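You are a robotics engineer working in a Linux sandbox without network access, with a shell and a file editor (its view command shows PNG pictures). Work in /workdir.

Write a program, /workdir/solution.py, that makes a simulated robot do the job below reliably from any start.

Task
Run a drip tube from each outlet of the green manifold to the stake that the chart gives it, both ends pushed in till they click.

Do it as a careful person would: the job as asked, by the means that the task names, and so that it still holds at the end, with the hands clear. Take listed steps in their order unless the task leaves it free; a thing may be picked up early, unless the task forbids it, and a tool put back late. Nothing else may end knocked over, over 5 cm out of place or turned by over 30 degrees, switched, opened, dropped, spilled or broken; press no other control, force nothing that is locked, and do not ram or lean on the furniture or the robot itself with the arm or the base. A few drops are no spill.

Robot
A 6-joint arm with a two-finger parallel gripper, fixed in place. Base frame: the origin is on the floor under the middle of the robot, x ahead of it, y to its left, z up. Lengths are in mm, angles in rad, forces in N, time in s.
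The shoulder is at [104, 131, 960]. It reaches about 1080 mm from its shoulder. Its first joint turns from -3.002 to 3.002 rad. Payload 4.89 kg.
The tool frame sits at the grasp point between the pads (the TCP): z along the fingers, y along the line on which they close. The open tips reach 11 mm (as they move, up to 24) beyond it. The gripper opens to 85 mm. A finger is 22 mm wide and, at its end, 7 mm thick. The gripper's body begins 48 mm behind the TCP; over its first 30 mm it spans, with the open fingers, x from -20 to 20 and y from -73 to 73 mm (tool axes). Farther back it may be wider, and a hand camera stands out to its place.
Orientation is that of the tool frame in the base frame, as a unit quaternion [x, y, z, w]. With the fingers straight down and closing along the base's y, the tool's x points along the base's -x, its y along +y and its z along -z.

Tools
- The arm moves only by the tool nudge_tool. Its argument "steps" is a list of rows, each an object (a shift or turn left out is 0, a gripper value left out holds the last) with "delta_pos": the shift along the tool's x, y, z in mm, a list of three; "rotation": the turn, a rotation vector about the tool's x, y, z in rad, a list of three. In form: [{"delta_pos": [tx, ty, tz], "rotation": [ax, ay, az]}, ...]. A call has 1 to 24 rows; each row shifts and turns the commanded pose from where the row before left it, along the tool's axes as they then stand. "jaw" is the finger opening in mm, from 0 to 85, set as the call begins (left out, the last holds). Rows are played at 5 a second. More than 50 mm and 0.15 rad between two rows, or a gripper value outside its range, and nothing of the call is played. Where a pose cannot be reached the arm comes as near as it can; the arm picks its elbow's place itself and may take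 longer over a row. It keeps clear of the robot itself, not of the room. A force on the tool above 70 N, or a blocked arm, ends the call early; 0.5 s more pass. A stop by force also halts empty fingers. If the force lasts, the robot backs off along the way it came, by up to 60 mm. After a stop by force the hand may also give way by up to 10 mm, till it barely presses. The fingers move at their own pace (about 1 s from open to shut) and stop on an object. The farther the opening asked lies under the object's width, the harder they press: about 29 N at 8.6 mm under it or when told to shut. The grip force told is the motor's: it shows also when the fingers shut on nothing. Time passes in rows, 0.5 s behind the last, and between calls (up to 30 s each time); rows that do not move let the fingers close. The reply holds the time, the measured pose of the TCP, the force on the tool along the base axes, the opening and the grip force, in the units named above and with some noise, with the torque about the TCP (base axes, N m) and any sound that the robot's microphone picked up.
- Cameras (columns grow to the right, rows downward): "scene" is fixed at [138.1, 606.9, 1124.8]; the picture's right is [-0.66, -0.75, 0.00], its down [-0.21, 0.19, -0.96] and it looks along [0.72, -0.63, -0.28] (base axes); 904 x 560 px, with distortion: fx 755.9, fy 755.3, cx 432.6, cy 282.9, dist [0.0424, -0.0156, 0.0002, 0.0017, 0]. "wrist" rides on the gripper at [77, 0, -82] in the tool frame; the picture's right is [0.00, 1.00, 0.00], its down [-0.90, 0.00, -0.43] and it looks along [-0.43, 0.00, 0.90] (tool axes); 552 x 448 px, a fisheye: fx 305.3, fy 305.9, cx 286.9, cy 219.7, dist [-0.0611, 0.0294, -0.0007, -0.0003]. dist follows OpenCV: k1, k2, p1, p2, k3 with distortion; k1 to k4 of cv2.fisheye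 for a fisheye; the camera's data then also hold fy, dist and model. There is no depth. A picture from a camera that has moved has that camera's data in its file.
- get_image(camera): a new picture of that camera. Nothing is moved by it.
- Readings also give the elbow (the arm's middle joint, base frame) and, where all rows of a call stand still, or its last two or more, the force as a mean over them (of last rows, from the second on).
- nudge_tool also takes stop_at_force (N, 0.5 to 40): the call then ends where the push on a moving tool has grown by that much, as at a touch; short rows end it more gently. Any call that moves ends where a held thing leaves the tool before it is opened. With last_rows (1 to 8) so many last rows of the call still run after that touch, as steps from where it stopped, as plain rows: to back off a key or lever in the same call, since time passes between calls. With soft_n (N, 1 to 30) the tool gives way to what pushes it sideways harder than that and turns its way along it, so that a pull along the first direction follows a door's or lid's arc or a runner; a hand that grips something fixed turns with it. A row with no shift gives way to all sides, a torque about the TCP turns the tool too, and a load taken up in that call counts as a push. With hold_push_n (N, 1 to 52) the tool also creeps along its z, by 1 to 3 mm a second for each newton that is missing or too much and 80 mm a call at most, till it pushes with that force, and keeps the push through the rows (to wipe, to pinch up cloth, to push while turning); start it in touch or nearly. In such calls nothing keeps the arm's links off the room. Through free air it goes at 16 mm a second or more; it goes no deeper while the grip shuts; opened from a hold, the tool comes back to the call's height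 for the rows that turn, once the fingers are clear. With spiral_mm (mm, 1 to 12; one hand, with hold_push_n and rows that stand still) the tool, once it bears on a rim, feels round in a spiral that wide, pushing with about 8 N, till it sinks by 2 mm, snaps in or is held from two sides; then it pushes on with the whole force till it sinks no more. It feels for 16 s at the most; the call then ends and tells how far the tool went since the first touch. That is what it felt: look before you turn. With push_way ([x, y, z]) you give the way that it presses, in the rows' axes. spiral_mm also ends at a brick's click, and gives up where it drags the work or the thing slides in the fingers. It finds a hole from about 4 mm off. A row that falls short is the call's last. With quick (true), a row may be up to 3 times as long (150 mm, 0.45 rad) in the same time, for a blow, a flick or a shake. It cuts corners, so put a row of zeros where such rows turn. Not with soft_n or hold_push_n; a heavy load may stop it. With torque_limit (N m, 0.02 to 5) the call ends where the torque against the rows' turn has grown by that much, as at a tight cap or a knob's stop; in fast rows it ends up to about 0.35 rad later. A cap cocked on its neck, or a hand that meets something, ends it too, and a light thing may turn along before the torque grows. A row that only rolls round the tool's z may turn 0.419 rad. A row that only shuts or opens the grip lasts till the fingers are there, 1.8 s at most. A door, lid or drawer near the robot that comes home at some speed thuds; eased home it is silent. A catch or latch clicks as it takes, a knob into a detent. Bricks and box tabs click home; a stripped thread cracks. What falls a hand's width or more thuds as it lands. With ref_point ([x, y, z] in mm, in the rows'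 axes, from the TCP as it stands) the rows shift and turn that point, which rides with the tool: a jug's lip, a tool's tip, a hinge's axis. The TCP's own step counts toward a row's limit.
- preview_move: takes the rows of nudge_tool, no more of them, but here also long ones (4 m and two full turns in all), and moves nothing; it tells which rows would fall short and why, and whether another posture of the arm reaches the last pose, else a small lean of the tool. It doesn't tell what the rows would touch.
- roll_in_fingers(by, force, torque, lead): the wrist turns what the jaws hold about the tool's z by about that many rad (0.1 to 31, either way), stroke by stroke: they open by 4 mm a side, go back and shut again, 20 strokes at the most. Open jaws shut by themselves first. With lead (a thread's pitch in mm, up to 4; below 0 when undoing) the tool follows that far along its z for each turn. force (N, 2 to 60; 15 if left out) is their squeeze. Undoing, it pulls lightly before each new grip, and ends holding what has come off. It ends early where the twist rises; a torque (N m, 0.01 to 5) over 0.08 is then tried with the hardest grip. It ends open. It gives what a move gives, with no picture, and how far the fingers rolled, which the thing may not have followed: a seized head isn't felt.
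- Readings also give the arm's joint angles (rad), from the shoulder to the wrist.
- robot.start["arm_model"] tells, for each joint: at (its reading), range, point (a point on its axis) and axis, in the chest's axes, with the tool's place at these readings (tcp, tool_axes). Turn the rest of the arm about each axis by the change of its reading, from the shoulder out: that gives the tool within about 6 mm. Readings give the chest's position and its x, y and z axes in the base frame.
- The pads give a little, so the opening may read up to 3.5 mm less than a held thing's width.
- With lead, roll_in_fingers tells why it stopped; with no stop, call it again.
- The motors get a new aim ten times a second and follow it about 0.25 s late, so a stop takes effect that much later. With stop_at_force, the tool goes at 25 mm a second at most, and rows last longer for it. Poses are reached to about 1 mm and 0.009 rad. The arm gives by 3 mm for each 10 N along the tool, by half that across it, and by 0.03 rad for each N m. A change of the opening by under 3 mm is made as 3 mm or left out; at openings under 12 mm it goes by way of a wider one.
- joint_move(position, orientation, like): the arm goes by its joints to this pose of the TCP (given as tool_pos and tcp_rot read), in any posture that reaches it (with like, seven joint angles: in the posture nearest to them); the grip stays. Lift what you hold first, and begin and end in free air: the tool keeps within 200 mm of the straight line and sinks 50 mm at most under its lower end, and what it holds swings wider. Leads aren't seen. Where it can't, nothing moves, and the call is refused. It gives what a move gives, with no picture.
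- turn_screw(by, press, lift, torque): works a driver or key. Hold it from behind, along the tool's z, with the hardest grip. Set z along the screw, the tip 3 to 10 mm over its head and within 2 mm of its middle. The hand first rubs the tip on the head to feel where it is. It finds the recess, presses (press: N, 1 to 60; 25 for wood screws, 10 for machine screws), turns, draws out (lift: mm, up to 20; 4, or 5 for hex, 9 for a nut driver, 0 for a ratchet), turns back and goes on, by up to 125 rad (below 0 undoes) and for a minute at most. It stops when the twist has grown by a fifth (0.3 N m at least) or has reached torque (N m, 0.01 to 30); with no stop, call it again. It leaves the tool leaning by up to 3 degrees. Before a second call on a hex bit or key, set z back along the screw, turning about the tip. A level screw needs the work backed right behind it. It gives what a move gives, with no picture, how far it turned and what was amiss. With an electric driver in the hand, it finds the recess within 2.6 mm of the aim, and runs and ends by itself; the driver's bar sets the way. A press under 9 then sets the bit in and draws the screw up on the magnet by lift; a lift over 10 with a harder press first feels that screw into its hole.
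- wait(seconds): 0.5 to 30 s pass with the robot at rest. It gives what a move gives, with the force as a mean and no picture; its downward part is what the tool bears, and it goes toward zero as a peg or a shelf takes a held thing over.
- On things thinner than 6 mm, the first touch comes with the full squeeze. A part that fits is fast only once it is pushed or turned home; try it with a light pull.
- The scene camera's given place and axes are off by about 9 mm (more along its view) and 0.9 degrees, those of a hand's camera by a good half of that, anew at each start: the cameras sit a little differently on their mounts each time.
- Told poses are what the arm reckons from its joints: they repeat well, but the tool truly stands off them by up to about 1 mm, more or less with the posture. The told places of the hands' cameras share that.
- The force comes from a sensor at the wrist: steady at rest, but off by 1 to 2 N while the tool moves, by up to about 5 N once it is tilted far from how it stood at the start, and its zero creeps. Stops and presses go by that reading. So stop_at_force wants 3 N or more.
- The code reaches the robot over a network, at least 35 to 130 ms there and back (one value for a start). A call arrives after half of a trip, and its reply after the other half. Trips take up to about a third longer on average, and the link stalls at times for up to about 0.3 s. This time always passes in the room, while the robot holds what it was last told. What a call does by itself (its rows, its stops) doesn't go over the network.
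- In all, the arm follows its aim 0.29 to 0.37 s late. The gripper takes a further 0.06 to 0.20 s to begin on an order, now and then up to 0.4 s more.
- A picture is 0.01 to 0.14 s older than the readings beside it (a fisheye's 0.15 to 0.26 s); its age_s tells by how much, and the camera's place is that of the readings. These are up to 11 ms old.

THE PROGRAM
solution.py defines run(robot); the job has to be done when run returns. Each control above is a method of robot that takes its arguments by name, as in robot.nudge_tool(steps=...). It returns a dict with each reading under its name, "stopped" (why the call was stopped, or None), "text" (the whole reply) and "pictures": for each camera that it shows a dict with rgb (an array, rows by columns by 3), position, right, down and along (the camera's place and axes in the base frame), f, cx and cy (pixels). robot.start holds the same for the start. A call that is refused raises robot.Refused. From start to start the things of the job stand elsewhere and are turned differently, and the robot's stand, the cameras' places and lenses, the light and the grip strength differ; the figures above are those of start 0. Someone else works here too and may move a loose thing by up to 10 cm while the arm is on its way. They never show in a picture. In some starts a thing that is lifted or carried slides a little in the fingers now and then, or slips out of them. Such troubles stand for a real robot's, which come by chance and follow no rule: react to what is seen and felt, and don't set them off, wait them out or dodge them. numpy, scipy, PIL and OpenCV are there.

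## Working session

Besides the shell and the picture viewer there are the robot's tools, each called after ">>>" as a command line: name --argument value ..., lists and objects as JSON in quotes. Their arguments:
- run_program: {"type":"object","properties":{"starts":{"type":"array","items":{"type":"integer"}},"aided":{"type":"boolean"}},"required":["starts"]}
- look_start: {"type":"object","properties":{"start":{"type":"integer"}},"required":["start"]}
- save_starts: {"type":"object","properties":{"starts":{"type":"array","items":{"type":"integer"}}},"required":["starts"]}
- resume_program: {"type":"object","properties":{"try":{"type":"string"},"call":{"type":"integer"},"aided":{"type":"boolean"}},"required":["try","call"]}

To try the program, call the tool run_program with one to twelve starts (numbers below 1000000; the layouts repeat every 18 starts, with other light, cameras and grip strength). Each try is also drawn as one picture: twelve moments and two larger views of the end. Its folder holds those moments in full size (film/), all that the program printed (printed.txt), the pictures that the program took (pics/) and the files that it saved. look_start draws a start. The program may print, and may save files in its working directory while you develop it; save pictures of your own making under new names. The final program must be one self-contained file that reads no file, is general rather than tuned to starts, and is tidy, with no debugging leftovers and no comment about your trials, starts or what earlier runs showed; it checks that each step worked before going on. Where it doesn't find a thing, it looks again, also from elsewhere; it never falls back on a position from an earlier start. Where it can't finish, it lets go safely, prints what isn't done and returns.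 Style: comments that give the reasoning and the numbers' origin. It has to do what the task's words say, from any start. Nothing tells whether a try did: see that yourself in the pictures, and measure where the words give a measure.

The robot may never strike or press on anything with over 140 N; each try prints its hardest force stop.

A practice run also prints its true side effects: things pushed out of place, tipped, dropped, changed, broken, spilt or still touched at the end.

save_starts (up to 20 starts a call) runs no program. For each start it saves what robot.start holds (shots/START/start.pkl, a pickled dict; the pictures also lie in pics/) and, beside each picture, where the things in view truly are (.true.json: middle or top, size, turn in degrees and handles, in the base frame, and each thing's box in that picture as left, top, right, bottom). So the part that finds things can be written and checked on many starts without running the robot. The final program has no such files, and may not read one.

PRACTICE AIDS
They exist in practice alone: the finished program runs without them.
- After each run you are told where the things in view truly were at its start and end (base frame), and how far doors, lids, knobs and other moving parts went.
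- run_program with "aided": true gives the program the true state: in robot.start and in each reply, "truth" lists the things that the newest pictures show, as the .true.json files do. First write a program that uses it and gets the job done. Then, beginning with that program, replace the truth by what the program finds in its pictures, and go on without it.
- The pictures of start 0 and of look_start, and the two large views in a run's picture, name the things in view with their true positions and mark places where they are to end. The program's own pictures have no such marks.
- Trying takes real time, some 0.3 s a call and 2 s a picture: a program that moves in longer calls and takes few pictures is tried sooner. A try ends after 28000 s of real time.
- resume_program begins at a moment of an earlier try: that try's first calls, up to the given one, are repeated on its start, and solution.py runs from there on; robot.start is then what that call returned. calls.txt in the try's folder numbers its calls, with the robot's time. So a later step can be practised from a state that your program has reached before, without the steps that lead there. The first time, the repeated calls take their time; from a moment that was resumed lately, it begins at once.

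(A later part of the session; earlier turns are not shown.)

```bash
cd /workdir; ls; ls runs | tail -20; wc -l dev/src/*; cut -c1-260 runs/017_start0/out.txt | head -80
```

```text
dev
pics
runs
shots
solution.py
start0
008_start7
008_start9
009_start0
010_start0
010_start4
011_start0
011_start17
011_start2
011_start9
012_start2
013_start2
014_start2
015_start2
016_start2
017_start0
017_start11
017_start17
017_start2
017_start4
017_start7
   74 dev/src/10_head.py
  131 dev/src/20_arm.py
  236 dev/src/30_view.py
  131 dev/src/40_connector.py
  158 dev/src/50_bench.py
  165 dev/src/60_eyes.py
  377 dev/src/70_job.py
 1272 total
[c16 p8 26s] adjust [-1.35 -0.9   0.37] [-0.33 -0.63 -0.36] [6, 3, 6, 6, 6, 3, 6] 0.46 0.15
[c16 p8 26s] adjust [-1.35 -0.9   0.38] [-0.33 -0.63 -0.37] [6, 3, 6, 6, 6, 3, 6] 0.46 0.14
[c35 p17 57s] chart [0.07 0.01 0.06 0.02 0.07 0.06] [263, 334, -194, 191, -266, -337]
[c35 p17 57s] adjust [-1.74 -1.18 -0.18] [-0.38 -0.55  0.21] [7, 4, 6, 8, 8, 3, 7, 4, 5, 3, 3, 4, 3, 5, 1] 0.54 0.14
[c45 p22 73s] map  [(-122, 380, 6, 131, 0.96), (-25, -35, 6, -106, 0.96), (-86, -265, 6, -91, 0.96), (-60, 264, 6, 87, 0.95), (-181, 144, 6, 88, 0.95), (-62, -194, 6, -88, 0.95), (-117, -172, 6, -97, 0.95), (-135, 284, 6, 92, 0.94), (-119, 191, 6, 86, 0.94), (
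[c45 p22 73s] A [-60. 264.   6.] [ -62. -194.    6.] 31 0 False unpaired 0
[c49 p24 92s] inspect [-58.77 264.3    6.2 ] -1.1 0.94 [ 1.03  0.35 -0.3 ]
[c56 p25 104s] take False 12.8 [-0.11 -0.    0.92] tilt 4 roll 0 collar -19.75
[c60 p25 133s] lift True 12.8 [ 0.5 -1.4 -2. ] None
[c61 p25 133s] landing [-233.    311.92    6.5 ]
[c65 p26 148s] before outlet 4 -0.75 [0.65 0.04 0.  ]
[c74 p26 159s]   log [(3.0, 0, 1.8, -0.9, -0.6, 2.5, -0.5, 1.0), (5.0, 0, 4.3, -0.4, -1.0, 3.2, -0.7, 2.5), (7.0, 0, 6.1, -0.3, -0.9, 3.8, -0.3, 0.8), (9.0, 0, 7.1, -0.4, -0.9, 6.8, -0.1, 0.9), (11.0, 0, 8.2, -0.3, -0.8, 10.2, -0.6, 0.9), (13.0, 0, 10.1, -0.4,
[c77 p27 162s] pushed outlet 4 snap 13.0 slid -0.5
[c90 p32 181s] map snap [(-88, -265, 6, -92, 0.96), (-122, 380, 6, 132, 0.96), (-117, -173, 6, -97, 0.96), (-181, 144, 6, 88, 0.95), (-119, 191, 6, 86, 0.95), (-197, 253, 6, 101, 0.95), (-134, 284, 6, 92, 0.94), (-243, 307, 6, 91, 0.93), (-25, -35, 6, -107, 0.
[c90 p32 181s] B (array([-243.,  307.,    6.]), 91, 0) [ 2.56 26.74 71.7 ]
[c94 p34 200s] inspect [-242.9   307.13    8.77] -1.4 0.93 [ 0.35 -0.33  2.27]
[c101 p35 211s] take False 12.8 [-0.55 -0.    0.56] tilt 5 roll 0 collar -21.0
[c106 p36 222s] planter [-0.4-0.3j -0.3-0.3j -0.2-0.1j] 0.0
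[c108 p37 226s] before the stake of line 4 0.25 [0.35 0.13 0.  ]
[c124 p37 270s]   log [(3.0, 0, 2.4, 0.1, 0.4, 1.4, 0.9, -1.8), (5.0, 0, 4.6, -0.0, 0.3, 3.5, 0.9, -2.5), (7.0, 0, 6.2, 0.1, 0.1, 5.1, 0.8, -2.8), (8.0, 0, 6.2, 0.1, 0.1, 5.4, 0.6, -3.0), (9.0, 0, 6.4, 0.0, 0.1, 9.6, 2.1, -2.7), (9.5, 2, 8.5, -0.3, -0.3, 2.3, 
[c127 p38 273s] pushed the stake of line 4  22.7 slid 2.5
[c140 p38 290s]   log [(22.2, 0, 20.5, 0.9, -0.5, 4.1, 0.3, -0.9), (23.2, 0, 21.7, 0.8, -0.4, 4.2, 0.2, -1.0), (24.2, 0, 21.9, 0.7, -0.4, 4.0, 0.8, -0.4), (25.2, 0, 23.6, 0.7, -0.7, 4.2, 1.7, -1.0), (26.2, 0, 24.5, 0.5, -0.7, 4.2, 0.7, -0.4), (27.2, 0, 26.1, 0
[c142 p38 295s] Trying again at outlet 4: the barb missed the hole.
[c142 p38 295s] put down [-188.    311.92    6.5 ]
[c157 p43 323s] map  [(-122, 381, 6, 131, 0.95), (-88, -265, 6, -92, 0.95), (-181, 144, 6, 88, 0.95), (-117, -173, 6, -98, 0.95), (-135, 284, 6, 92, 0.95), (-189, 309, 6, 85, 0.95), (-119, 191, 6, 85, 0.94), (-207, 252, 6, 108, 0.92), (-225, -312, 6, -87, 0.91
[c157 p43 323s] B (array([-189.,  309.,    6.]), 85, 0) [ 2.56 10.47 71.53]
[c161 p45 342s] inspect [-188.89  309.89    8.37] -8.9 0.95 [0.51 0.56 1.87]
[c168 p46 354s] take False 12.8 [ 0.38 -0.    0.99] tilt 5 roll 0 collar -20.75
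[c173 p47 365s] planter [14.3-0.8j  9.7-0.6j 19.2-1.1j] 3.8
[c175 p48 368s] before the stake of line 4 0.25 [0.68 0.15 0.  ]
[c188 p48 384s]   log [(3.0, 0, 2.3, 0.1, -0.2, 0.0, 0.1, -0.5), (5.0, 0, 4.9, -0.3, -0.7, 2.3, 1.3, -0.2), (7.0, 0, 6.7, -0.4, -0.5, 1.9, 0.9, -0.2), (9.0, 0, 8.0, -0.2, -0.5, 3.7, 2.8, -0.3), (11.0, 0, 9.8, -0.3, -0.3, 4.0, 1.7, -0.7), (13.0, 0, 11.7, -0.5, 
[c191 p49 387s] pushed the stake of line 4  20.1 slid 0.0
[c200 p49 399s]   log [(22.1, 0, 20.4, -0.2, -0.7, 4.7, 1.7, -0.6), (23.1, 0, 21.6, -0.1, -0.7, 4.8, 2.1, 0.1), (24.1, 0, 22.3, 0.1, -0.6, 4.2, 2.1, -0.4), (25.1, 0, 23.1, -0.1, -0.4, 4.6, 2.4, -1.1), (26.1, 0, 24.9, -0.1, -0.7, 4.6, 2.0, -0.8), (27.1, 0, 26.0
[c203 p50 402s] pushed the stake of line 4  28.4 slid -1.5
[c211 p50 412s]   log [(30.4, 0, 28.7, 0.2, -0.6, 4.2, 1.9, -1.1), (31.4, 0, 30.3, 0.1, -0.4, 4.9, 1.9, -0.9), (32.4, 0, 30.4, 0.1, -0.4, 4.8, 1.9, -0.7), (33.4, 0, 31.7, -0.2, -0.4, 5.2, 1.7, -0.7), (34.4, 0, 33.5, -0.1, -0.4, 3.8, 1.4, -0.0), (36.4, 0, 35.5,
[c214 p51 415s] pushed the stake of line 4  37.7 slid -0.75
[c215 p51 419s] Trying again at outlet 4: the connector did not click.
[c215 p51 419s] put down [-233.    311.92    6.5 ]
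[c230 p56 446s] map  [(-88, -265, 6, -92, 0.96), (-181, 144, 6, 87, 0.96), (-117, -173, 6, -98, 0.95), (-122, 380, 6, 131, 0.95), (-135, 284, 6, 92, 0.95), (-119, 191, 6, 86, 0.95), (-207, 252, 6, 108, 0.94), (-238, 312, 6, 91, 0.93), (-25, -35, 6, -106, 0.92)
[c230 p56 446s] B (array([-238.,  312.,    6.]), 91, 0) [ 2.66 17.19 28.4 ]
[c234 p58 465s] inspect [-237.21  311.6     8.49] 1.3 0.92 [ 0.48 -0.08  1.99]
[c241 p59 476s] take True 12.8 [-0.14 -0.    0.95] tilt 8 roll 0 collar -19.25
[c246 p60 487s] planter [18.7-0.3j 12.3-0.6j 25.1-0.2j] 5.1
[c248 p61 490s] before the stake of line 4 1.0 [0.45 0.06 0.  ]
[c265 p61 515s]   log [(3.0, 0, 2.3, -0.3, -0.4, 0.7, 0.7, -0.5), (5.0, 0, 4.3, -0.2, -0.4, 2.3, 1.5, -0.3), (7.0, 0, 6.8, -0.2, -0.4, 2.4, 2.0, -0.9), (9.0, 0, 8.0, -0.2, -0.5, 4.6, 2.1, -0.9), (10.0, 0, 8.8, -0.1, -0.4, 4.2, 2.6, -0.7), (11.0, 0, 10.0, -0.2,
[c268 p62 518s] pushed the stake of line 4  21.2 slid -0.25
[c275 p62 527s]   log [(23.2, 0, 22.1, 0.1, -1.0, 3.9, 1.3, 2.0), (25.2, 0, 23.5, 0.0, -1.0, 4.7, 1.2, 2.3), (26.2, 0, 25.2, -0.0, -0.8, 4.4, 2.3, 2.4), (27.2, 0, 26.4, 0.2, -0.6, 4.2, 1.9, 1.8), (28.2, 0, 27.4, -0.1, -0.7, 4.5, 1.7, 2.3), (29.2, 0, 28.2, 0.4,
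[c278 p63 530s] pushed the stake of line 4  29.4 slid 0.25
[c289 p63 547s]   log [(31.4, 0, 29.9, 0.3, -0.2, 5.1, 1.5, 0.8), (32.4, 0, 32.0, 0.3, 0.0, 3.3, 1.1, 0.8), (34.4, 0, 33.8, 0.4, -0.1, 2.1, 1.9, 0.1), (36.4, 0, 35.1, 0.1, -0.1, 5.0, 0.9, 0.6), (37.4, 0, 35.1, 0.0, -0.1, 4.7, 0.7, 0.9), (38.4, 0, 35.3, -0.0, -
[c291 p63 552s] Trying again at outlet 4: the barb missed the hole.
[c291 p63 552s] put down [-188.    311.92    6.5 ]
[c306 p68 579s] map  [(-122, 381, 6, 131, 0.96), (-88, -264, 6, -92, 0.96), (-134, 284, 6, 92, 0.95), (-187, 312, 6, 85, 0.95), (-118, -173, 6, -97, 0.95), (-181, 144, 6, 86, 0.95), (-119, 191, 6, 86, 0.95), (-225, -312, 6, -88, 0.91), (-25, -36, 6, -105, 0.91
[c306 p68 579s] B (array([-187.,  312.,    6.]), 85, 0) [ 1.99 10.29 67.52]
[c310 p70 598s] inspect [-187.    311.94    8.28] -6.1 0.95 [ 0.14 -0.11  1.78]
[c317 p71 609s] take False 12.8 [-0.24 -0.   -0.46] tilt 11 roll 0 collar -19.75
[c321 p72 618s] put down [-233.    311.92    6.5 ]
[c334 p76 644s] planter [26.5+0.3j 16.4-1.j  36.4+1.4j] 8.1
[c334 p76 644s] Trying again at outlet 4: the planter has moved.
[c344 p81 659s] map  [(-87, -265, 6, -91, 0.96), (-122, 381, 6, 132, 0.96), (-181, 144, 6, 85, 0.95), (-117, -173, 6, -98, 0.95), (-134, 284, 6, 92, 0.95), (-208, 252, 6, 109, 0.95), (-119, 191, 6, 85, 0.94), (-235, 311, 6, 90, 0.93), (-224, -312, 6, -88, 0.92
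[c344 p81 659s] B (array([-235.,  311.,    6.]), 90, 0) [ 2.51 18.47 26.93]
[c348 p83 678s] inspect [-234.3   311.5     7.15] -0.3 0.93 [0.21 0.27 0.65]
[c355 p84 690s] take True 12.8 [-1.28  0.    1.42] tilt 17 roll 0 collar -19.5
[c359 p85 699s] planter [-0.3-0.4j -0.5-0.4j -0.2-0.4j] 0.1
[c361 p86 702s] before the stake of line 4 0.75 [0.71 0.25 0.  ]
[c376 p86 736s] Trying again at outlet 4: the connector slipped out of the fingers.
[c389 p91 755s] map  [(-120, 382, 6, 131, 0.96), (-87, -265, 6, -93, 0.96), (-117, -173, 6, -97, 0.96), (-181, 144, 6, 85, 0.95), (-134, 284, 6, 91, 0.95), (-119, 191, 6, 83, 0.95), (-208, 252, 6, 110, 0.93), (-224, -312, 6, -87, 0.92), (-25, -35, 6, -105, 0.9
[c389 p91 755s] B None [143.85 165.29 343.87]
[c399 p96 780s] B None [156.76 165.05 339.26]
[c399 p96 780s] Trying again at outlet 4: the tube's loose end is not in sight.
[c409 p101 812s] map  [(-87, -265, 6, -92, 0.96), (-117, -172, 6, -97, 0.96), (-121, 382, 6, 131, 0.96), (-134, 285, 6, 92, 0.95), (-181, 144, 6, 85, 0.95), (-119, 191, 6, 83, 0.94), (95, 269, -17, -156, 0.93), (-208, 252, 6, 110, 0.93), (-225, -312, 6, -87, 0
[c409 p101 812s] B None [ 47.5  145.85 168.79]
[c419 p106 837s] B None [ 47.35 156.41 164.  ]
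[c419 p106 837s] Trying again at outlet 4: the tube's loose end is not in sight.
[c429 p111 870s] map  [(-121, 382, 6, 131, 0.96), (-88, -265, 6, -92, 0.96), (-181, 144, 6, 85, 0.95), (-117, -172, 6, -98, 0.95), (-134, 284, 6, 92, 0.95), (-119, 191, 6, 84, 0.94), (-208, 252, 6, 109, 0.94), (-225, -312, 6, -88, 0.91), (-25, -36, 6, -106, 0.
[c429 p111 870s] B None [142.63 166.87 338.6 ]
[c439 p116 895s] B None [149.13 163.45 338.6 ]
[c439 p116 895s] Trying again at outlet 4: the tube's loose end is not in sight.
[c449 p121 926s] map  [(-117, -172, 6, -98, 0.96), (-181, 143, 6, 85, 0.96), (-87, -265, 6, -93, 0.96), (-134, 284, 6, 92, 0.95), (-119, 191, 6, 84, 0.95), (-121, 382, 6, 129, 0.95), (-208, 252, 6, 109, 0.92), (-225, -312, 6, -87, 0.91), (-25, -35, 6, -106, 0.
[c449 p121 926s] B None [141.53 168.09 331.24]
[c459 p126 951s] B None [140.31 163.27 331.35]
```

```bash
cd /workdir; cat dev/src/70_job.py
```

```text
# ---------------------------------------------------------------------------- the job

def seat(tilt):
    """Where the middle of a held connector belongs, in the tool frame: the fingertips' rear
    corner 0.7 mm over the bench as it is picked up, their front corner 5 mm behind its face."""
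    along, up = np.array([-np.cos(tilt), 0, np.sin(tilt)]), np.array([-np.sin(tilt), 0, -np.cos(tilt)])
    return (along * (along @ [-FINGER_HALF, 0, FINGER_END] + 5 - BODY_HALF)
            + up * (up @ [FINGER_HALF, 0, FINGER_END] + BODY_RADIUS - 0.7))


class Grasp:
    """A connector in the fingers: the hand's tilt against it, and its points in the tool frame."""

    def __init__(self, connector, pose, view):
        self.tilt = pose.tilt - connector.pitch
        self.axis = np.array([-np.cos(self.tilt), 0, np.sin(self.tilt)])
        self.middle = (connector.position - pose.position) @ pose.axes * [1, 0, 1]
        self.tip = self.middle + BARB_TIP * self.axis
        self.firm = self.tilt < 33 * DEG and norm(self.middle - seat(self.tilt)) < 3.5
        self.collar = self.find_collar(pose, view)

    def find_collar(self, pose, view):
        """Where along the axis the black tube gives way to the grey collar, in the hand's picture."""
        along = COLLAR_END + np.arange(-10, 8, 0.25)
        strip = self.middle + grid(along, np.arange(-2.5, 3, 0.5)) @ [self.axis, [0, 1, 0]] - [0, 0, TUBE_RADIUS]
        darkest = view.sample(pose.point(strip)).max(2).min(1)
        return along[ndimage.gaussian_filter1d(darkest, 2, order=1).argmax()]

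    def slid(self, pose, view):
        """How far the connector has slid back in the fingers since it was taken."""
        return self.collar - self.find_collar(pose, view)

    def at_port(self, port, *offset, roll=0.0):
        """The pose that holds the connector in line with a port, its tip at an offset from it."""
        return Pose(port.point(*offset), port.heading, self.tilt, roll).carrying(self.tip)


class Job:
    """Each round begins with a new look at the bench and plugs in one end. After a mishap
    the hand lays down what it holds, and the next round goes on from what it then sees."""

    def __init__(self, robot):
        self.arm = Arm(robot)
        self.eyes = Surveyor(robot, self.arm)
        self.bench = self.snapshot = None
        self.lines = []
        self.grasp = None       # what the hand holds,
        self.spot = None        # and where it lays that down if it has to
        self.bystanders = []    # the other tubes' connectors, when the current tube was taken
        self.failures = []      # places where a connector could not be taken

    def unfinished(self):
        return [line for line in self.lines if not all(port.plugged for port in line)]

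    def work(self):
        lines = self.eyes.survey()
        bench = self.bench = self.eyes.bench
        # One side first, so that the other side's connectors stay uncovered, and the inner
        # stakes first, so that each further tube's free end lands outside the finished ones.
        self.lines = sorted(lines, key=lambda line: (-bench.side(line[1]), abs(bench.local(line[1].position)[1])))
        self.take_stock()
        for _ in range(6 * LINES):
            if not self.unfinished():
                break
            outlet, stake = self.unfinished()[0]
            try:
                if outlet.plugged or stake.plugged:
                    self.finish_line(outlet, stake)
                else:
                    self.begin_line(outlet, stake)
            except Trouble as trouble:
                print(f"Trying again at {outlet.name}: {trouble}.")
            self.let_go()
            self.take_stock()

    def take_stock(self):
        """Look over the bench, and check that the planters and the plugged ends are in place."""
        bench = self.bench
        self.snapshot = Snapshot(bench, self.eyes.sweep(-150))
        print("map", self.arm.heard, [(*bench.local(c.position).round().astype(int), round(wrap(c.heading - bench.heading) / DEG), round(c.match, 2)) for c in self.snapshot.loose])  # DEV
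        for side in (1, -1):
            planter = bench.planter(side)
            if not all(stake.plugged for stake in planter) and not self.snapshot.shows(planter):
                print("PLANTER MOVED")  # DEV
                self.eyes.find_planter_again(side)
        for port in bench.outlets + bench.stakes:
            if port.plugged and not self.snapshot.has_tube(Connector.seated(port)):
                print(f"The tube has come out of {port.name}.")
                port.plugged = False

    def begin_line(self, outlet, stake):
        connector, far_end = self.choose_tube()
        self.bystanders = [c for c in self.snapshot.loose if c not in (connector, far_end)]
        side = self.bench.side(stake)
        landing = self.landing_spot(outlet, side)
        self.spot = self.open_spot(connector)
        self.take(connector, outlet, side)
        self.spot = connector
        self.lift_clear(far_end.position if far_end else connector.point(-TUBE_LENGTH))
        self.lay(outlet, landing)
        self.spot = self.lying(-100, self.bench.local(outlet.position)[1] - side * 40, -side * 45 * DEG)
        self.plug(outlet)

    def finish_line(self, outlet, stake):
        plugged, free = (outlet, stake) if outlet.plugged else (stake, outlet)
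        side = np.sign((free.position - plugged.position) @ left(self.bench.heading))
        connector = self.far_end(plugged)
        self.spot = self.landing_spot(plugged, side)
        self.take(connector, free, side)
        if free is stake:
            self.sight_socket(stake, side)
        else:
            self.carry(self.grasp.at_port(outlet, -40, 0, 45), 20, 60)
        self.plug(free)

    # ---- choosing

    def choose_tube(self):
        """A connector and its tube's far end. Tubes at the back go first, before finished lines
        cover them, above all those that lie too close to something for an upright hand."""
        loose = self.snapshot.loose
        if not loose:
            self.look_over_edge()
            loose = self.snapshot.loose
        if not loose:
            raise Trouble("no loose tube is in sight")
        partners = self.snapshot.pair(loose)
        poses = {c: self.grasp_pose(c, 0) for c in loose}
        hemmed = {c: poses[c] is None or poses[c].roll != 0 for c in loose}

        def cost(c):
            # In the unit of crowding, mm2: one tube across the fingers' way makes about 120.
            ends = [c, partners[c] or c]
            return (self.snapshot.crowding(c) + 2000 * (poses[c] is None) + 150 * hemmed[c] + 100 * (partners[c] is None)
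                    + 4 * abs(c.position[2] - self.bench.top - BODY_RADIUS) + 500 * max(0, 0.88 - c.match)
                    + 250 * sum(norm(c.position - place) < 15 for place in self.failures)
                    - 0.5 * min(self.bench.local(end.position)[0] for end in ends) - 300 * all(hemmed[end] for end in ends))

        best = min(loose, key=cost)
        print("A", self.bench.local(best.position).round(), partners[best] and self.bench.local(partners[best].position).round(), round(cost(best)), self.snapshot.crowding(best), hemmed[best], "unpaired", sum(p is None for p in partners.values()))  # DEV
        return best, partners[best]

    def far_end(self, port):
        """The loose end of the tube in a port. Connectors that lay still while it was laid are unlikely."""
        for look_again in (False, True):
            if look_again:
                self.look_over_edge()
            seated, loose = Connector.seated(port), self.snapshot.loose
            doubts = [12 * any(norm(c.position - other.position) < 8 for other in self.bystanders) for c in loose]
            end = self.snapshot.pair([seated] + loose, [0] + doubts)[seated]
            print("B", end and (self.bench.local(end.position).round(), round(wrap(end.heading - self.bench.heading) / DEG), self.snapshot.crowding(end)), np.sort(self.snapshot.trace(seated, loose) + doubts)[:3])  # DEV
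            if end:
                return end
        raise Trouble("the tube's loose end is not in sight")

    def look_over_edge(self):
        self.snapshot = Snapshot(self.bench, self.snapshot.views + self.eyes.sweep(self.bench.edge - 50))

    def lying(self, depth, aside, turn):
        return Connector(self.bench.place([depth, aside, BODY_RADIUS]), self.bench.heading + turn)

    def clearest(self, spots, spread):
        """The spot with the least clutter within `spread`; of equals, the first."""
        area = grid(range(-30 - spread, 20 + spread, 3), range(-22 - spread // 2, 23 + spread // 2, 3), range(-4, 50, 4))
        return min(spots, key=lambda spot: self.snapshot.taken(spot.position + area @ frame(spot.heading)).any(-1).sum() // 8
                   + max(0, 85 + spread - self.bench.room(spot.position)))

    def landing_spot(self, port, side):
        """Where the far end of a tube in a port lies at ease, well inside the bench's edge."""
        aside = self.bench.local(port.position)[1] + side * 330
        return self.clearest([self.lying(self.bench.edge + margin, aside, side * 90 * DEG)
                              for margin in (120, 135, 105, 150, 90, 75)], 30)

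    def open_spot(self, connector):
        """A place near a connector where an upright hand can take it."""
        depth, aside, _ = self.bench.local(connector.position)
        way = np.sign(connector.axis @ left(self.bench.heading))
        depth = np.clip(depth, self.bench.edge + 100, -120)
        return self.clearest([self.lying(depth + a, np.clip(aside + way * b, -450, 450), way * 90 * DEG)
                              for b in (0, 40, 80, 120) for a in (0, 20, -20, -40)], 0)

    def tilt_for(self, position, heading, rolls=(0,)):
        """The least tilt that brings a connector in the fingers to a place."""
        for tilt in np.arange(4, 30) * DEG:
            if all(self.arm.spare_reach(Pose(position, heading, tilt, r).carrying(seat(tilt))) > 12 for r in rolls):
                break
        return tilt

    def grasp_pose(self, connector, tilt):
        """The most upright pose, from this tilt on, that takes a connector and touches nothing else."""
        pitch = connector.pitch
        for roll, more in sorted(itertools.product(range(-35, 36, 5), range(0, 31, 10)), key=lambda a: 3 * abs(a[0]) + a[1]):
            lean = np.clip(max(tilt, 4 * DEG) + pitch, -50 * DEG, 40 * DEG) + more * DEG
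            pose = Pose(connector.position, connector.heading, lean, roll * DEG).carrying(seat(lean - pitch))
            if self.arm.spare_reach(pose) > 8 and self.bench.hand_room(pose) > (1.5 if roll else 3):
                return pose
        return None

    # ---- handling

    def take(self, connector, port, side):
        """Pick a connector up by its body, the hand tilted enough to reach the port with it."""
        arm, top = self.arm, self.bench.top
        self.failures.append(connector.position)
        connector = self.eyes.inspect(connector)
        tilt = self.tilt_for(port.point(-5), port.heading, (-12 * DEG, 12 * DEG))
        pose = self.grasp_pose(connector, tilt)
        if pose is None or pose.roll:
            pose = self.grasp_pose(connector, 0)
        if pose is None:
            raise Trouble("there is no room for the hand at the connector")
        middle = (connector.position - pose.position) @ pose.axes
        pose = Pose(connector.position, arm.heading_toward(pose, side), pose.tilt, pose.roll).carrying(middle)
        # A leaning hand gets deeper the less it is open; a hanging connector may sway.
        jaw = 18 if pose.roll else 32 if connector.position[2] < top else JAW_OPEN
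        back = -pose.axes[:, 2]
        arm.move(pose.shifted(60 * back).at_height(top + TRAVEL_HEIGHT), jaw=jaw)
        arm.move(pose.shifted(60 * back), step=20)
        if not arm.move(pose.shifted((9 + 12 * abs(pose.roll)) * back), step=5, stop_at_force=6):
            raise Trouble("the hand met something on its way down")
        # The bench's height is felt: the fingertips touch it and come up again by 1 mm.
        touched = not arm.move(pose.shifted(-3 * back), step=1, stop_at_force=4)
        arm.move(arm.aim.shifted(back) if touched else pose)
        arm.grip(0)
        grasp = Grasp(connector, arm.pose, self.eyes.look())
        print("take", touched, arm.opening, grasp.middle - seat(grasp.tilt), "tilt", round(grasp.tilt / DEG), "roll", round(pose.roll / DEG), "collar", grasp.collar)  # DEV
        if not -3 < arm.opening - 2 * BODY_RADIUS < 1.2:
            raise Trouble("the fingers did not close on the connector alone")
        self.grasp = grasp
        lifted = arm.aim.shifted(30 * back)
        if not arm.move(lifted, lifted.at_height(max(lifted.position[2], top + 55)), stop_at_force=6):
            self.spot = connector
            raise Trouble("the connector is caught")
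        self.failures.pop()
        if not grasp.firm or arm.spare_reach(grasp.at_port(port, BARB + 5)) < 5:
            raise Trouble("the connector sits badly in the fingers")

    def check_hold(self):
        if self.arm.opening < 2 * BODY_RADIUS - 3:
            raise Trouble("the connector slipped out of the fingers")

    def carry(self, goal, rows, arch=0.0):
        arrived = self.arm.glide(goal, rows, arch)
        self.check_hold()
        if not arrived:
            raise Trouble("the hand was stopped on its way")

    def lift_clear(self, far_end):
        """Peel the tube out of the heap until it hangs over its far end. The barb points steeply
        up, as the tube is stiff. A planter slides at about 10 N, so the pull ends well before."""
        depth, aside, _ = self.bench.local(far_end)
        place = [np.clip(depth, self.bench.edge + 140, -130), np.clip(aside, -250, 250), TUBE_LENGTH + 72]
        free = self.arm.move(Pose(self.bench.place(place), self.bench.heading, 60 * DEG), step=10, stop_at_force=6)
        print("lift", free, self.arm.opening, self.arm.force, self.arm.reading["stopped"])  # DEV
        self.eyes.robot.get_image(camera="scene")  # DEV
        self.check_hold()
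        if not free:
            raise Trouble("the tube is caught")

    def lay(self, outlet, landing):
        """Set the far end down at the landing spot and lay the tube from there to the outlet.
        That end hangs 35 mm behind the hand, and is dragged inward by 50 mm on the way."""
        outward = ahead(landing.heading)
        over = landing.position + 35 * ahead(self.bench.heading) + 50 * outward
        print("landing", self.bench.local(landing.position))  # DEV
        self.carry(self.arm.aim.at(over).at_height(self.bench.top + TUBE_LENGTH + 62), 24)
        self.carry(self.grasp.at_port(outlet, -40, 0, 45).shifted(-45 * outward), 24, 20)

    def sight_socket(self, stake, side):
        """Measure a planter anew, as every push shifts it. The camera looks under the raised fingers."""
        planter = self.bench.planter(self.bench.side(stake))
        self.carry(Pose(stake.point(-25, -side * 35, 75), stake.heading, 33 * DEG).carrying(self.grasp.tip), 20, 30)
        view = self.eyes.look(self.arm.aim)
        pixels = {s: find_hole(view, s.position, s.heading, 18) for s in planter if not s.plugged}
        if pixels[stake] is None:
            self.let_go()
            self.eyes.find_planter_again(self.bench.side(stake))
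            raise Trouble("the planter has moved")
        move_planter(planter, {s: view.on_plane(pixel, s.position) for s, pixel in pixels.items() if pixel is not None})
        stake.position = view.on_plane(pixels[stake], stake.position)

    def plug(self, port):
        """Push the held connector in until it clicks."""
        arm, grasp = self.arm, self.grasp
        view = self.eyes.look(grasp.at_port(port, -17, 0, 30), grasp.at_port(port, -15), step=15)
        self.check_hold()
        pixel = find_hole(view, port.position, port.heading, 4)  # DEV
        print("before", port.name, grasp.slid(arm.pose, view), None if pixel is None else frame(port.heading) @ (view.on_plane(pixel, port.position) - port.position))  # DEV
        if abs(grasp.slid(arm.pose, view)) > 2:
            raise Trouble("the connector has slid in the fingers")
        idle, depth = arm.force, 1.0
        arm.heard = ""
        arm.move(grasp.at_port(port, -3), step=4)
        try:
            for _ in range(3):
                depth = self.push(port, depth, idle)
                slid = grasp.slid(arm.pose, self.eyes.look(grasp.at_port(port, depth)))
                print("pushed", port.name, arm.heard, round(depth, 1), "slid", slid)  # DEV
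                if "snap" in arm.heard:
                    port.plugged, self.grasp = True, None
                    return
                # The fingers creep forward on the connector until they meet the port's face.
                if slid > 1.5:
                    depth -= slid
                    arm.grip(JAW_OPEN - 3)
                    arm.move(grasp.at_port(port, depth))
                    arm.grip(0)
            raise Trouble("the connector did not click")
        except Trouble:
            arm.move(*(grasp.at_port(port, d, roll=r * DEG) for d, r in ((8, 12), (2, -12), (-4, 12), (-12, -12), (-30, 0))))
            raise

    def push(self, port, depth, idle):
        """Push on from a depth of the tip, until the click or for 14 twists. Returns the depth.

        The arm gives 0.3 mm per N, so the lead of the aim sets the push. A barb takes up to 35 N,
        mostly by friction, which twisting cuts to a third; a loose planter bears only 10 N."""
        arm, grasp = self.arm, self.grasp
        easy, twist = (6, 30) if port in self.bench.stakes else (22, 12)
        rolls = [r for r in np.arange(-twist, twist + 1) * DEG if arm.spare_reach(grasp.at_port(port, 20, roll=r)) > 3] or [0]

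        def go(depth, *rolls):
            arm.move(*(grasp.at_port(port, depth, roll=roll) for roll in (*rolls, 0)), rest=2)
            self.check_hold()
            log.append((round(depth, 1), len(rolls), *(frame(port.heading) @ (arm.pose.point(grasp.tip) - port.position)).round(1), *(frame(port.heading) @ (idle - arm.force)).round(1)))  # DEV
            return np.array([arm.pose.point(grasp.tip) - port.position, idle - arm.force]) @ ahead(port.heading)

        log = []  # DEV
        twists, force, limit = 0, 0.0, max(depth, BARB) + 8
        while True:
            twists += twists > 0 or force > easy
            depth += 0.5 if force > easy else 1.0 if force > easy - 2 else 2.0
            way = (rolls[0], rolls[-1]) if twists else ()
            reached, force = go(depth, *way)
            if "snap" in arm.heard:
                # The click comes up to a millimetre before the shoulder meets the face.
                go(depth + 1.5)  # DEV
                print("  log", log)  # DEV
                return go(depth + 1.5)[0]
            if (force > 14 and reached < 2.5) or force > 38 or twists >= 14 or reached > limit:
                # A barb that is in the hole holds against a pull; one that missed it does not.
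                print("  log", log)  # DEV
                if go(reached - 2.5)[1] > -1.5:
                    raise Trouble("the barb missed the hole")
                return reached

    def let_go(self):
        """Lay down whatever is held, open the fingers and take the hand up."""
        arm, grasp, spot = self.arm, self.grasp, self.spot
        if grasp and arm.opening > 2:
            tilt = np.clip(grasp.tilt, self.tilt_for(spot.position, spot.heading), 30 * DEG)
            pose = Pose(spot.position, spot.heading, tilt).carrying(grasp.middle)
            print("put down", self.bench.local(spot.position))  # DEV
            arm.glide(pose.shifted(35 * UP), 16, 10)
            arm.move(pose.shifted(2 * UP), step=3, stop_at_force=5)
        self.grasp = None
        if arm.opening < JAW_OPEN - 2:
            arm.grip(JAW_OPEN)
        if self.bench and arm.aim.position[2] < self.bench.top + TRAVEL_HEIGHT - 20:
            arm.move(arm.aim.shifted(-30 * arm.aim.axes[:, 2]), step=12)
        self.eyes.rise()


def run(robot):
    job = Job(robot)
    robot_job.append(job)  # DEV
    try:
        job.work()
    except (Trouble, robot.Refused) as trouble:
        print(f"Stopped: {trouble}.")
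        job.let_go()
    missing = [port.name for line in job.lines for port in line if not port.plugged]
    if missing or not job.lines:
        print("Not done: no tube is seated in " + (", ".join(missing) or "any port") + ".")
    else:
        print("All lines are run, and every end has clicked.")
```

```bash
cd /workdir; cat dev/src/10_head.py dev/src/20_arm.py dev/src/60_eyes.py
```

```text
"""Run a drip tube from each outlet of the manifold to the stake that the chart gives it.

Lengths are in mm, angles in rad and forces in N. Positions are in the base frame.
"""
import itertools

import cv2
import numpy as np
from scipy import ndimage
from scipy.optimize import least_squares, linear_sum_assignment
from scipy.spatial.transform import Rotation

DEG = np.pi / 180
UP = np.array([0.0, 0.0, 1.0])

# Nominal sizes of the parts, measured in pictures. They differ by some percent, so they
# only guide searches and set clearances; whatever has to fit is measured on the spot.
LINES = 6
OUTLET_PITCH, OUTLET_HEIGHT = 36.0, 40.0
STAKE_HALF = 13.0
TUBE_LENGTH = 428.0
# A connector along its axis, from the middle of its body: collar, body and barb.
COLLAR_END, BODY_HALF, BARB_TIP = -19.0, 11.0, 23.0
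COLLAR_RADIUS, BODY_RADIUS, BARB_RADIUS, TUBE_RADIUS = 3.7, 6.5, 2.3, 2.5
BARB = BARB_TIP - BODY_HALF

# The hand, measured in pictures: where the nearly shut fingers end along the tool's z, half
# their width, and the widest opening that is used.
FINGER_END, FINGER_HALF, JAW_OPEN = 23.4, 11.0, 22.0
# Its outline at that opening: height over the fingertips, front x, rear x, half span along y.
HAND = np.array([(0, -11, 11, 19), (7, -11, 11, 24), (36, -11, 11, 25), (46, -14, 14, 43), (85, -19, 19, 64),
                 (101, -19, 19, 64), (103, -56, 100, 64), (150, -56, 100, 50)], float)
# The hand camera's place in the tool frame and its lean toward the fingers, from the robot's data.
CAMERA, CAMERA_LEAN = np.array([77.0, 0.0, -82.0]), np.arcsin(0.43)
# With the TCP this high over the bench, the fingertips clear the stakes (115) and their plants.
TRAVEL_HEIGHT = 165.0


class Trouble(Exception):
    """A step did not work out."""


def ahead(heading):
    """Level unit vector along a heading."""
    return np.array([np.cos(heading), np.sin(heading), 0.0])


def left(heading):
    """Level unit vector to the left of a heading."""
    return ahead(heading + np.pi / 2)


def frame(heading):
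    """Rows: ahead, left and up."""
    return np.array([ahead(heading), left(heading), UP])


def grid(*ranges):
    """All combinations of the values, as an array of points."""
    return np.stack(np.meshgrid(*ranges, indexing="ij"), -1).squeeze().astype(float)


def heading_of(vector):
    return np.arctan2(vector[1], vector[0])


def wrap(angle):
    return (angle + np.pi) % (2 * np.pi) - np.pi


def norm(vectors):
    return np.linalg.norm(vectors, axis=-1)


# ---------------------------------------------------------------------------- the arm

class Pose:
    """A pose of the tool. The hand faces along `heading`, its camera behind it; `tilt` swings
    the fingertips forward from straight down, and `roll` swings them to the left."""

    def __init__(self, position, heading, tilt=0.0, roll=0.0):
        self.position = np.array(position, float)
        self.heading, self.tilt, self.roll = heading, tilt, roll
        turn = Rotation.from_euler("ZXY", [heading, roll, -tilt])
        self.axes = turn.as_matrix() * [-1, 1, -1]

    @classmethod
    def read(cls, reading):
        axes = Rotation.from_quat(reading["tcp_rot"]).as_matrix() * [-1, 1, -1]
        heading, roll, back = Rotation.from_matrix(axes).as_euler("ZXY")
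        return cls(reading["tool_pos"], heading, -back, roll)

    def at(self, position):
        return Pose(position, self.heading, self.tilt, self.roll)

    def shifted(self, shift):
        return self.at(self.position + shift)

    def at_height(self, z):
        return self.at([*self.position[:2], z])

    def carrying(self, tool_point):
        """The pose that brings this point of the tool, not the TCP, to the position."""
        return self.shifted(-self.axes @ tool_point)

    def point(self, tool_points):
        return self.position + np.asarray(tool_points) @ self.axes.T


class Arm:
    """Turns poses into rows of nudge_tool. Rows count from the commanded pose, which no
    reading tells, so it is kept here as `aim`."""

    STILL = {"delta_pos": [0, 0, 0]}

    def __init__(self, robot):
        self.robot = robot
        self.reading = robot.start
        self.aim = Pose.read(robot.start)
        self.heard = ""
        model = robot.start["arm_model"]
        point, axis = np.array(model["point"]), np.array(model["axis"])
        self.shoulder = point[0] + robot.start["chest position"]
        self.hand_length = (model["tcp"] - point[5]) @ axis[6]
        self.wrist_length = abs((point[6] - point[5]) @ axis[5])
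        self.side_offset = (point[5] - point[0]) @ axis[1]
        self.length = norm(np.cross(point[[3, 4]] - point[[1, 3]], axis[1])).sum()
        self.turn_limit = model["range"][6][1]

    @property
    def pose(self):
        return Pose.read(self.reading)

    @property
    def opening(self):
        return self.reading["opening"]

    @property
    def force(self):
        return np.array(self.reading.get("mean force", self.reading["contact_force"]))

    def _plane(self, pose):
        """The wrist's middle as seen from the shoulder, and the heading of the arm's plane."""
        wrist = pose.position - self.hand_length * pose.axes[:, 2] - self.shoulder
        return wrist, heading_of(wrist) - np.arcsin(min(1, self.side_offset / norm(wrist[:2])))

    def spare_reach(self, pose):
        """By how much upper arm and forearm are short of being stretched straight."""
        wrist, plane = self._plane(pose)
        link = np.cross(pose.axes[:, 2], left(plane))
        return self.length - norm(wrist - self.wrist_length * link / norm(link))

    def heading_toward(self, pose, side):
        """The pose's heading as near as the last joint allows. Pointing back at the robot, the hand
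        keeps to the given side, since the way round by the other would coil a plugged tube."""
        plane = self._plane(pose)[1]
        turn = wrap(pose.heading - plane - side * 45 * DEG) + side * 45 * DEG
        return plane + np.clip(turn, 0.2 - self.turn_limit, self.turn_limit - 0.2)

    def _angles(self, pose):
        """Heading, tilt and roll, the heading counted so that the last joint stays in range."""
        plane = self._plane(pose)[1]
        limit = self.turn_limit - 0.05
        return np.array([plane + np.clip(wrap(pose.heading - plane), -limit, limit), pose.tilt, pose.roll])

    def move(self, *way, step=48.0, rest=0, **options):
        """Go straight from pose to pose and stand for `rest` rows. False if it was stopped."""
        poses = [self.aim]
        for goal in way:
            start, a, b = poses[-1].position, self._angles(poses[-1]), self._angles(goal)
            turn = np.abs(b - a).sum()
            count = int(max(1, np.ceil(norm(goal.position - start) / step), np.ceil(turn / 0.145)))
            for t in np.arange(1, count + 1) / count:
                poses.append(Pose(start + t * (goal.position - start), *(a + t * (b - a))))
        rows = [{"delta_pos": ((q.position - p.position) @ p.axes).tolist(),
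                 "rotation": Rotation.from_matrix(p.axes.T @ q.axes).as_rotvec().round(7).tolist()}
                for p, q in zip(poses, poses[1:])] + [self.STILL] * rest
        for first in range(0, len(rows), 24):
            self.reading = self.robot.nudge_tool(steps=rows[first:first + 24], **options)
            self.heard += self.reading.get("heard", "")
            self.aim = poses[min(first + 24, len(poses) - 1)]
            stopped = self.reading["stopped"]
            if stopped:
                turned = not np.allclose(poses[0].axes, self.aim.axes, atol=1e-4)
                self.aim = self.pose if turned or "measured one" in stopped else self.aim.at(self.pose.position)
                return False
        # Each pose is reached with a scatter under 1 mm, which is averaged; more is a real offset.
        error = self.pose.position - self.aim.position
        if "hold_push_n" in options:
            self.aim = self.aim.shifted(error)
        elif way and norm(self.force) < 4:
            self.aim = self.aim.shifted(error * (1.0 if norm(error) > 2.5 else 0.25))
        return True

    def glide(self, goal, rows, arch=0.0):
        """Go over an arch with a smooth start and stop, so that a hanging tube does not swing."""
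        start, a, b = self.aim.position, self._angles(self.aim), self._angles(goal)
        return self.move(*(Pose(start + t * (goal.position - start) + 4 * t * (1 - t) * arch * UP, *(a + t * (b - a)))
                           for t in (1 - np.cos(np.linspace(0, np.pi, rows + 1)[1:])) / 2))

    def grip(self, jaw):
        """Set the opening and wait for the fingers, which take 5 rows from open to shut."""
        self.move(rest=2 + int(abs(self.opening - jaw) / 17), jaw=jaw)



# ---------------------------------------------------------------------------- looking round

class Surveyor:
    """Takes the hand camera to where it can measure things, and keeps `bench` up to date."""

    def __init__(self, robot, arm):
        self.robot, self.arm = robot, arm
        self.mount = np.zeros(6)
        self.bench = self.clear = None

    def look(self, *way, **options):
        """Go along the way, let the arm settle (pictures are up to 0.26 s old) and take a picture."""
        if way:
            self.arm.move(*way, rest=6, **options)
        return View(self.robot.get_image(camera="wrist")["pictures"]["wrist"], self.mount)

    def viewpoint(self, target, distance, heading, tilt, roll=0.0, below=0.0):
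        """The pose from which the hand camera has the target `below` rad under its axis, where
        the fingers don't hide it; drawn back toward the shoulder if it is out of reach."""
        angle = CAMERA_LEAN - below
        pose = Pose(target, heading, tilt, roll).carrying(CAMERA + distance * np.array([-np.sin(angle), 0, np.cos(angle)]))
        while self.arm.spare_reach(pose) < 15:
            pose = pose.shifted(-5 * ahead(heading_of(pose.position - self.arm.shoulder)))
        return pose

    def rise(self):
        if self.bench and self.arm.aim.position[2] < self.bench.top + TRAVEL_HEIGHT - 5:
            self.arm.move(self.arm.aim.at_height(self.bench.top + TRAVEL_HEIGHT), step=30)

    def survey(self):
        """Measure all ports. Returns the lines as (outlet, stake) pairs."""
        pictures = self.measure_outlets(self.find_manifold())
        bench = self.bench
        for side, attempt in zip((1, -1, -1, 1, 1, -1), (0, 0, 1, 1, 2, 2)):
            if len(bench.stakes) < LINES:
                found, views = self.scan_planter(side, attempt)
                bench.stakes += [new for new in found if all(norm(new.position - s.position) > 20 for s in bench.stakes)]
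                pictures += [view.picture for view in views]
        if len(bench.stakes) < LINES:
            raise Trouble("not all stakes were found")
        bench.stakes = self.stakes_by_chart()
        self.mount = adjust(pictures, bench.outlets + bench.stakes, self.mount)
        for number, (outlet, stake) in enumerate(zip(bench.outlets, bench.stakes), 1):
            outlet.name, stake.name = f"outlet {number}", f"the stake of line {number}"
            row = sorted((s.position for s in bench.planter(bench.side(stake))), key=lambda p: bench.local(p)[1])
            stake.heading = heading_of(row[-1] - row[0]) - np.pi / 2
        return list(zip(bench.outlets, bench.stakes))

    def find_manifold(self):
        """The outlets, to a cm or two. The hand pans at its starting height until it sees them."""
        height, shoulder = self.arm.aim.position[2], self.arm.shoulder
        # The scene camera is aimed at the work from about a metre, so the pan begins there.
        scene = self.robot.start["pictures"]["scene"]
        likely = scene["position"] + 1000 * np.array(scene["along"]) - shoulder
        for radius, pan in itertools.product((520, 620, 420), (0, 15, -15, 35, -35, 60, -60)):
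            heading = heading_of(likely) + pan * DEG
            view = self.look(Pose(shoulder + radius * ahead(heading), heading, 22 * DEG).at_height(height))
            row = find_outlet_row(view)
            if row is not None:
                return row
        raise Trouble("the manifold was not found")

    def measure_outlets(self, row):
        """Measure the outlets and, by turning the hand about all axes, the camera's mount."""
        pictures, sightings = [], []
        for distance, turn, tilt, roll in ((300, 0, 25, 0), (240, 40, 15, 0), (230, 0, 20, -25), (210, 0, 38, 0),
                                           (230, 0, 20, 25), (240, -40, 15, 0), (200, 0, 12, 0)):
            heading = heading_of(row[0] - row[-1]) - np.pi / 2
            view = self.look(self.viewpoint(row.mean(0), distance, heading + turn * DEG, tilt * DEG, roll * DEG))
            pictures.append(view.picture)
            seen = find_outlet_row(view)
            if seen is not None:
                sightings.append([(view, pixel) for pixel in view.project(seen)])
                row = np.array([triangulate(s) for s in zip(*sightings)]) if len(sightings) > 1 else seen
        if len(sightings) < 2:
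            raise Trouble("the outlets could not be measured")
        outlets = [Port(place, heading) for place in row]
        for _ in range(2):
            self.mount = adjust(pictures, outlets, self.mount)
        heading = heading_of(outlets[0].position - outlets[-1].position) - np.pi / 2
        self.bench = Bench([Port(outlet.position, heading) for outlet in outlets])
        return pictures

    def scan_planter(self, side, attempt):
        """The free sockets on one side, and the views. Further attempts look from elsewhere."""
        bench = self.bench
        target = bench.place([(0, side * 265, 100), (-50, side * 330, 130), (20, side * 190, 140)][attempt])
        self.rise()
        views = [self.look(self.viewpoint(target, distance, bench.heading + turn * DEG, tilt * DEG), jaw=85)
                 for distance, turn, tilt in ((250, 0, 30), (200, 25, 25), (200, -25, 25), (210, 0, 10))]
        return [stake for stake in find_stakes(views, bench.middle, bench.heading) if bench.side(stake) == side], views

    def stakes_by_chart(self):
        """The stakes in the order of the chart's swatches. Neighbouring paints' tints are 0.35 apart."""
        bench = self.bench
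        for aside, distance in itertools.product((30, 110, -60), (380, 430)):
            target = bench.place([130, aside, 130])
            view = self.look(self.viewpoint(target, distance, bench.heading, 42 * DEG, below=6 * DEG))
            swatches = read_chart(view, bench.middle, bench.heading)
            if swatches is not None:
                gaps = norm(swatches[:, None] - [stake.tint for stake in bench.stakes])
                rows, chosen = linear_sum_assignment(gaps ** 2)
                print("chart", gaps[rows, chosen], [round(bench.local(bench.stakes[k].position)[1]) for k in chosen])  # DEV
                if gaps[rows, chosen].max() < 0.35:
                    return [bench.stakes[k] for k in chosen]
        raise Trouble("the chart could not be read")

    def find_planter_again(self, side):
        """Follow a planter that is no longer where it was, by the colours of its free stakes."""
        planter = self.bench.planter(side)
        for attempt in range(3):
            places = {}
            for found in self.scan_planter(side, attempt)[0]:
                stake = min(planter, key=lambda s: norm(s.tint - found.tint))
                if norm(stake.tint - found.tint) < 0.25 and abs(stake.position[2] - found.position[2]) < 4:
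                    places[stake] = found.position
            if places:
                return move_planter(planter, places)
        raise Trouble("a planter was not found again")

    def look_down(self, target, distance, heading, tilt):
        view = self.look(self.viewpoint(target, distance, heading, tilt, below=15 * DEG), jaw=JAW_OPEN)
        if self.clear is None:
            self.clear = beside_hand(view, self.arm.pose)
        wood = self.bench.place(grid(range(-290, -40, 10), range(-550, 550, 10), 0))
        return BenchView(view.picture, self.mount, wood, self.clear)

    def sweep(self, depth):
        """Five views along the bench, from three slants by turns so that every tube shows parallax."""
        bench = self.bench
        stations = [(340, 6), (170, -10), (0, 18), (-170, -10), (-340, 6)]
        if bench.local(self.arm.aim.position)[1] < 0:
            stations.reverse()
        self.rise()
        views = [self.look_down(bench.place([depth, aside, 0]), 350, bench.heading, tilt * DEG) for aside, tilt in stations]
        if bench.edge is None:
            bench.find_edge(views)
        return views

    def inspect(self, connector):
        """Measure a connector from close by, in two views from either side of it."""
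        top = self.bench.top
        distance = 255 + max(0, top - connector.position[2])
        views = [self.look_down(connector.position + side * left(connector.heading), distance, connector.heading, 0)
                 for side in (60, -60)]
        fit = fit_connector(views, connector, False)
        print("inspect", self.bench.local(fit.position), round(fit.pitch / DEG, 1), round(fit.match, 2), fit.position - connector.position)  # DEV
        if fit.match < 0.5 or norm(fit.position - connector.position) > 20:
            raise Trouble("the connector is no longer where it was seen")
        if fit.position[2] < top + BODY_RADIUS + 2.2 and abs(fit.pitch) < 5 * DEG:
            fit = fit_connector(views, fit.laid_on(top), True)
        return fit


def move_planter(planter, places):
    """Shift a planter's stakes so that some come to their new places; with two, turn it as well."""
    old, new = (np.array(points)[:, :2] @ [1, 1j] for points in ([s.position for s in places], list(places.values())))
    turn = np.angle(np.vdot(old - old.mean(), new - new.mean())) if len(places) > 1 else 0.0
    print("planter", np.round(new - old, 1), round(turn / DEG, 1))  # DEV
    for stake in planter:
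        moved = new.mean() + (stake.position[:2] @ [1, 1j] - old.mean()) * np.exp(1j * turn)
        stake.position = np.array([moved.real, moved.imag, stake.position[2]])
        stake.heading += turn
```

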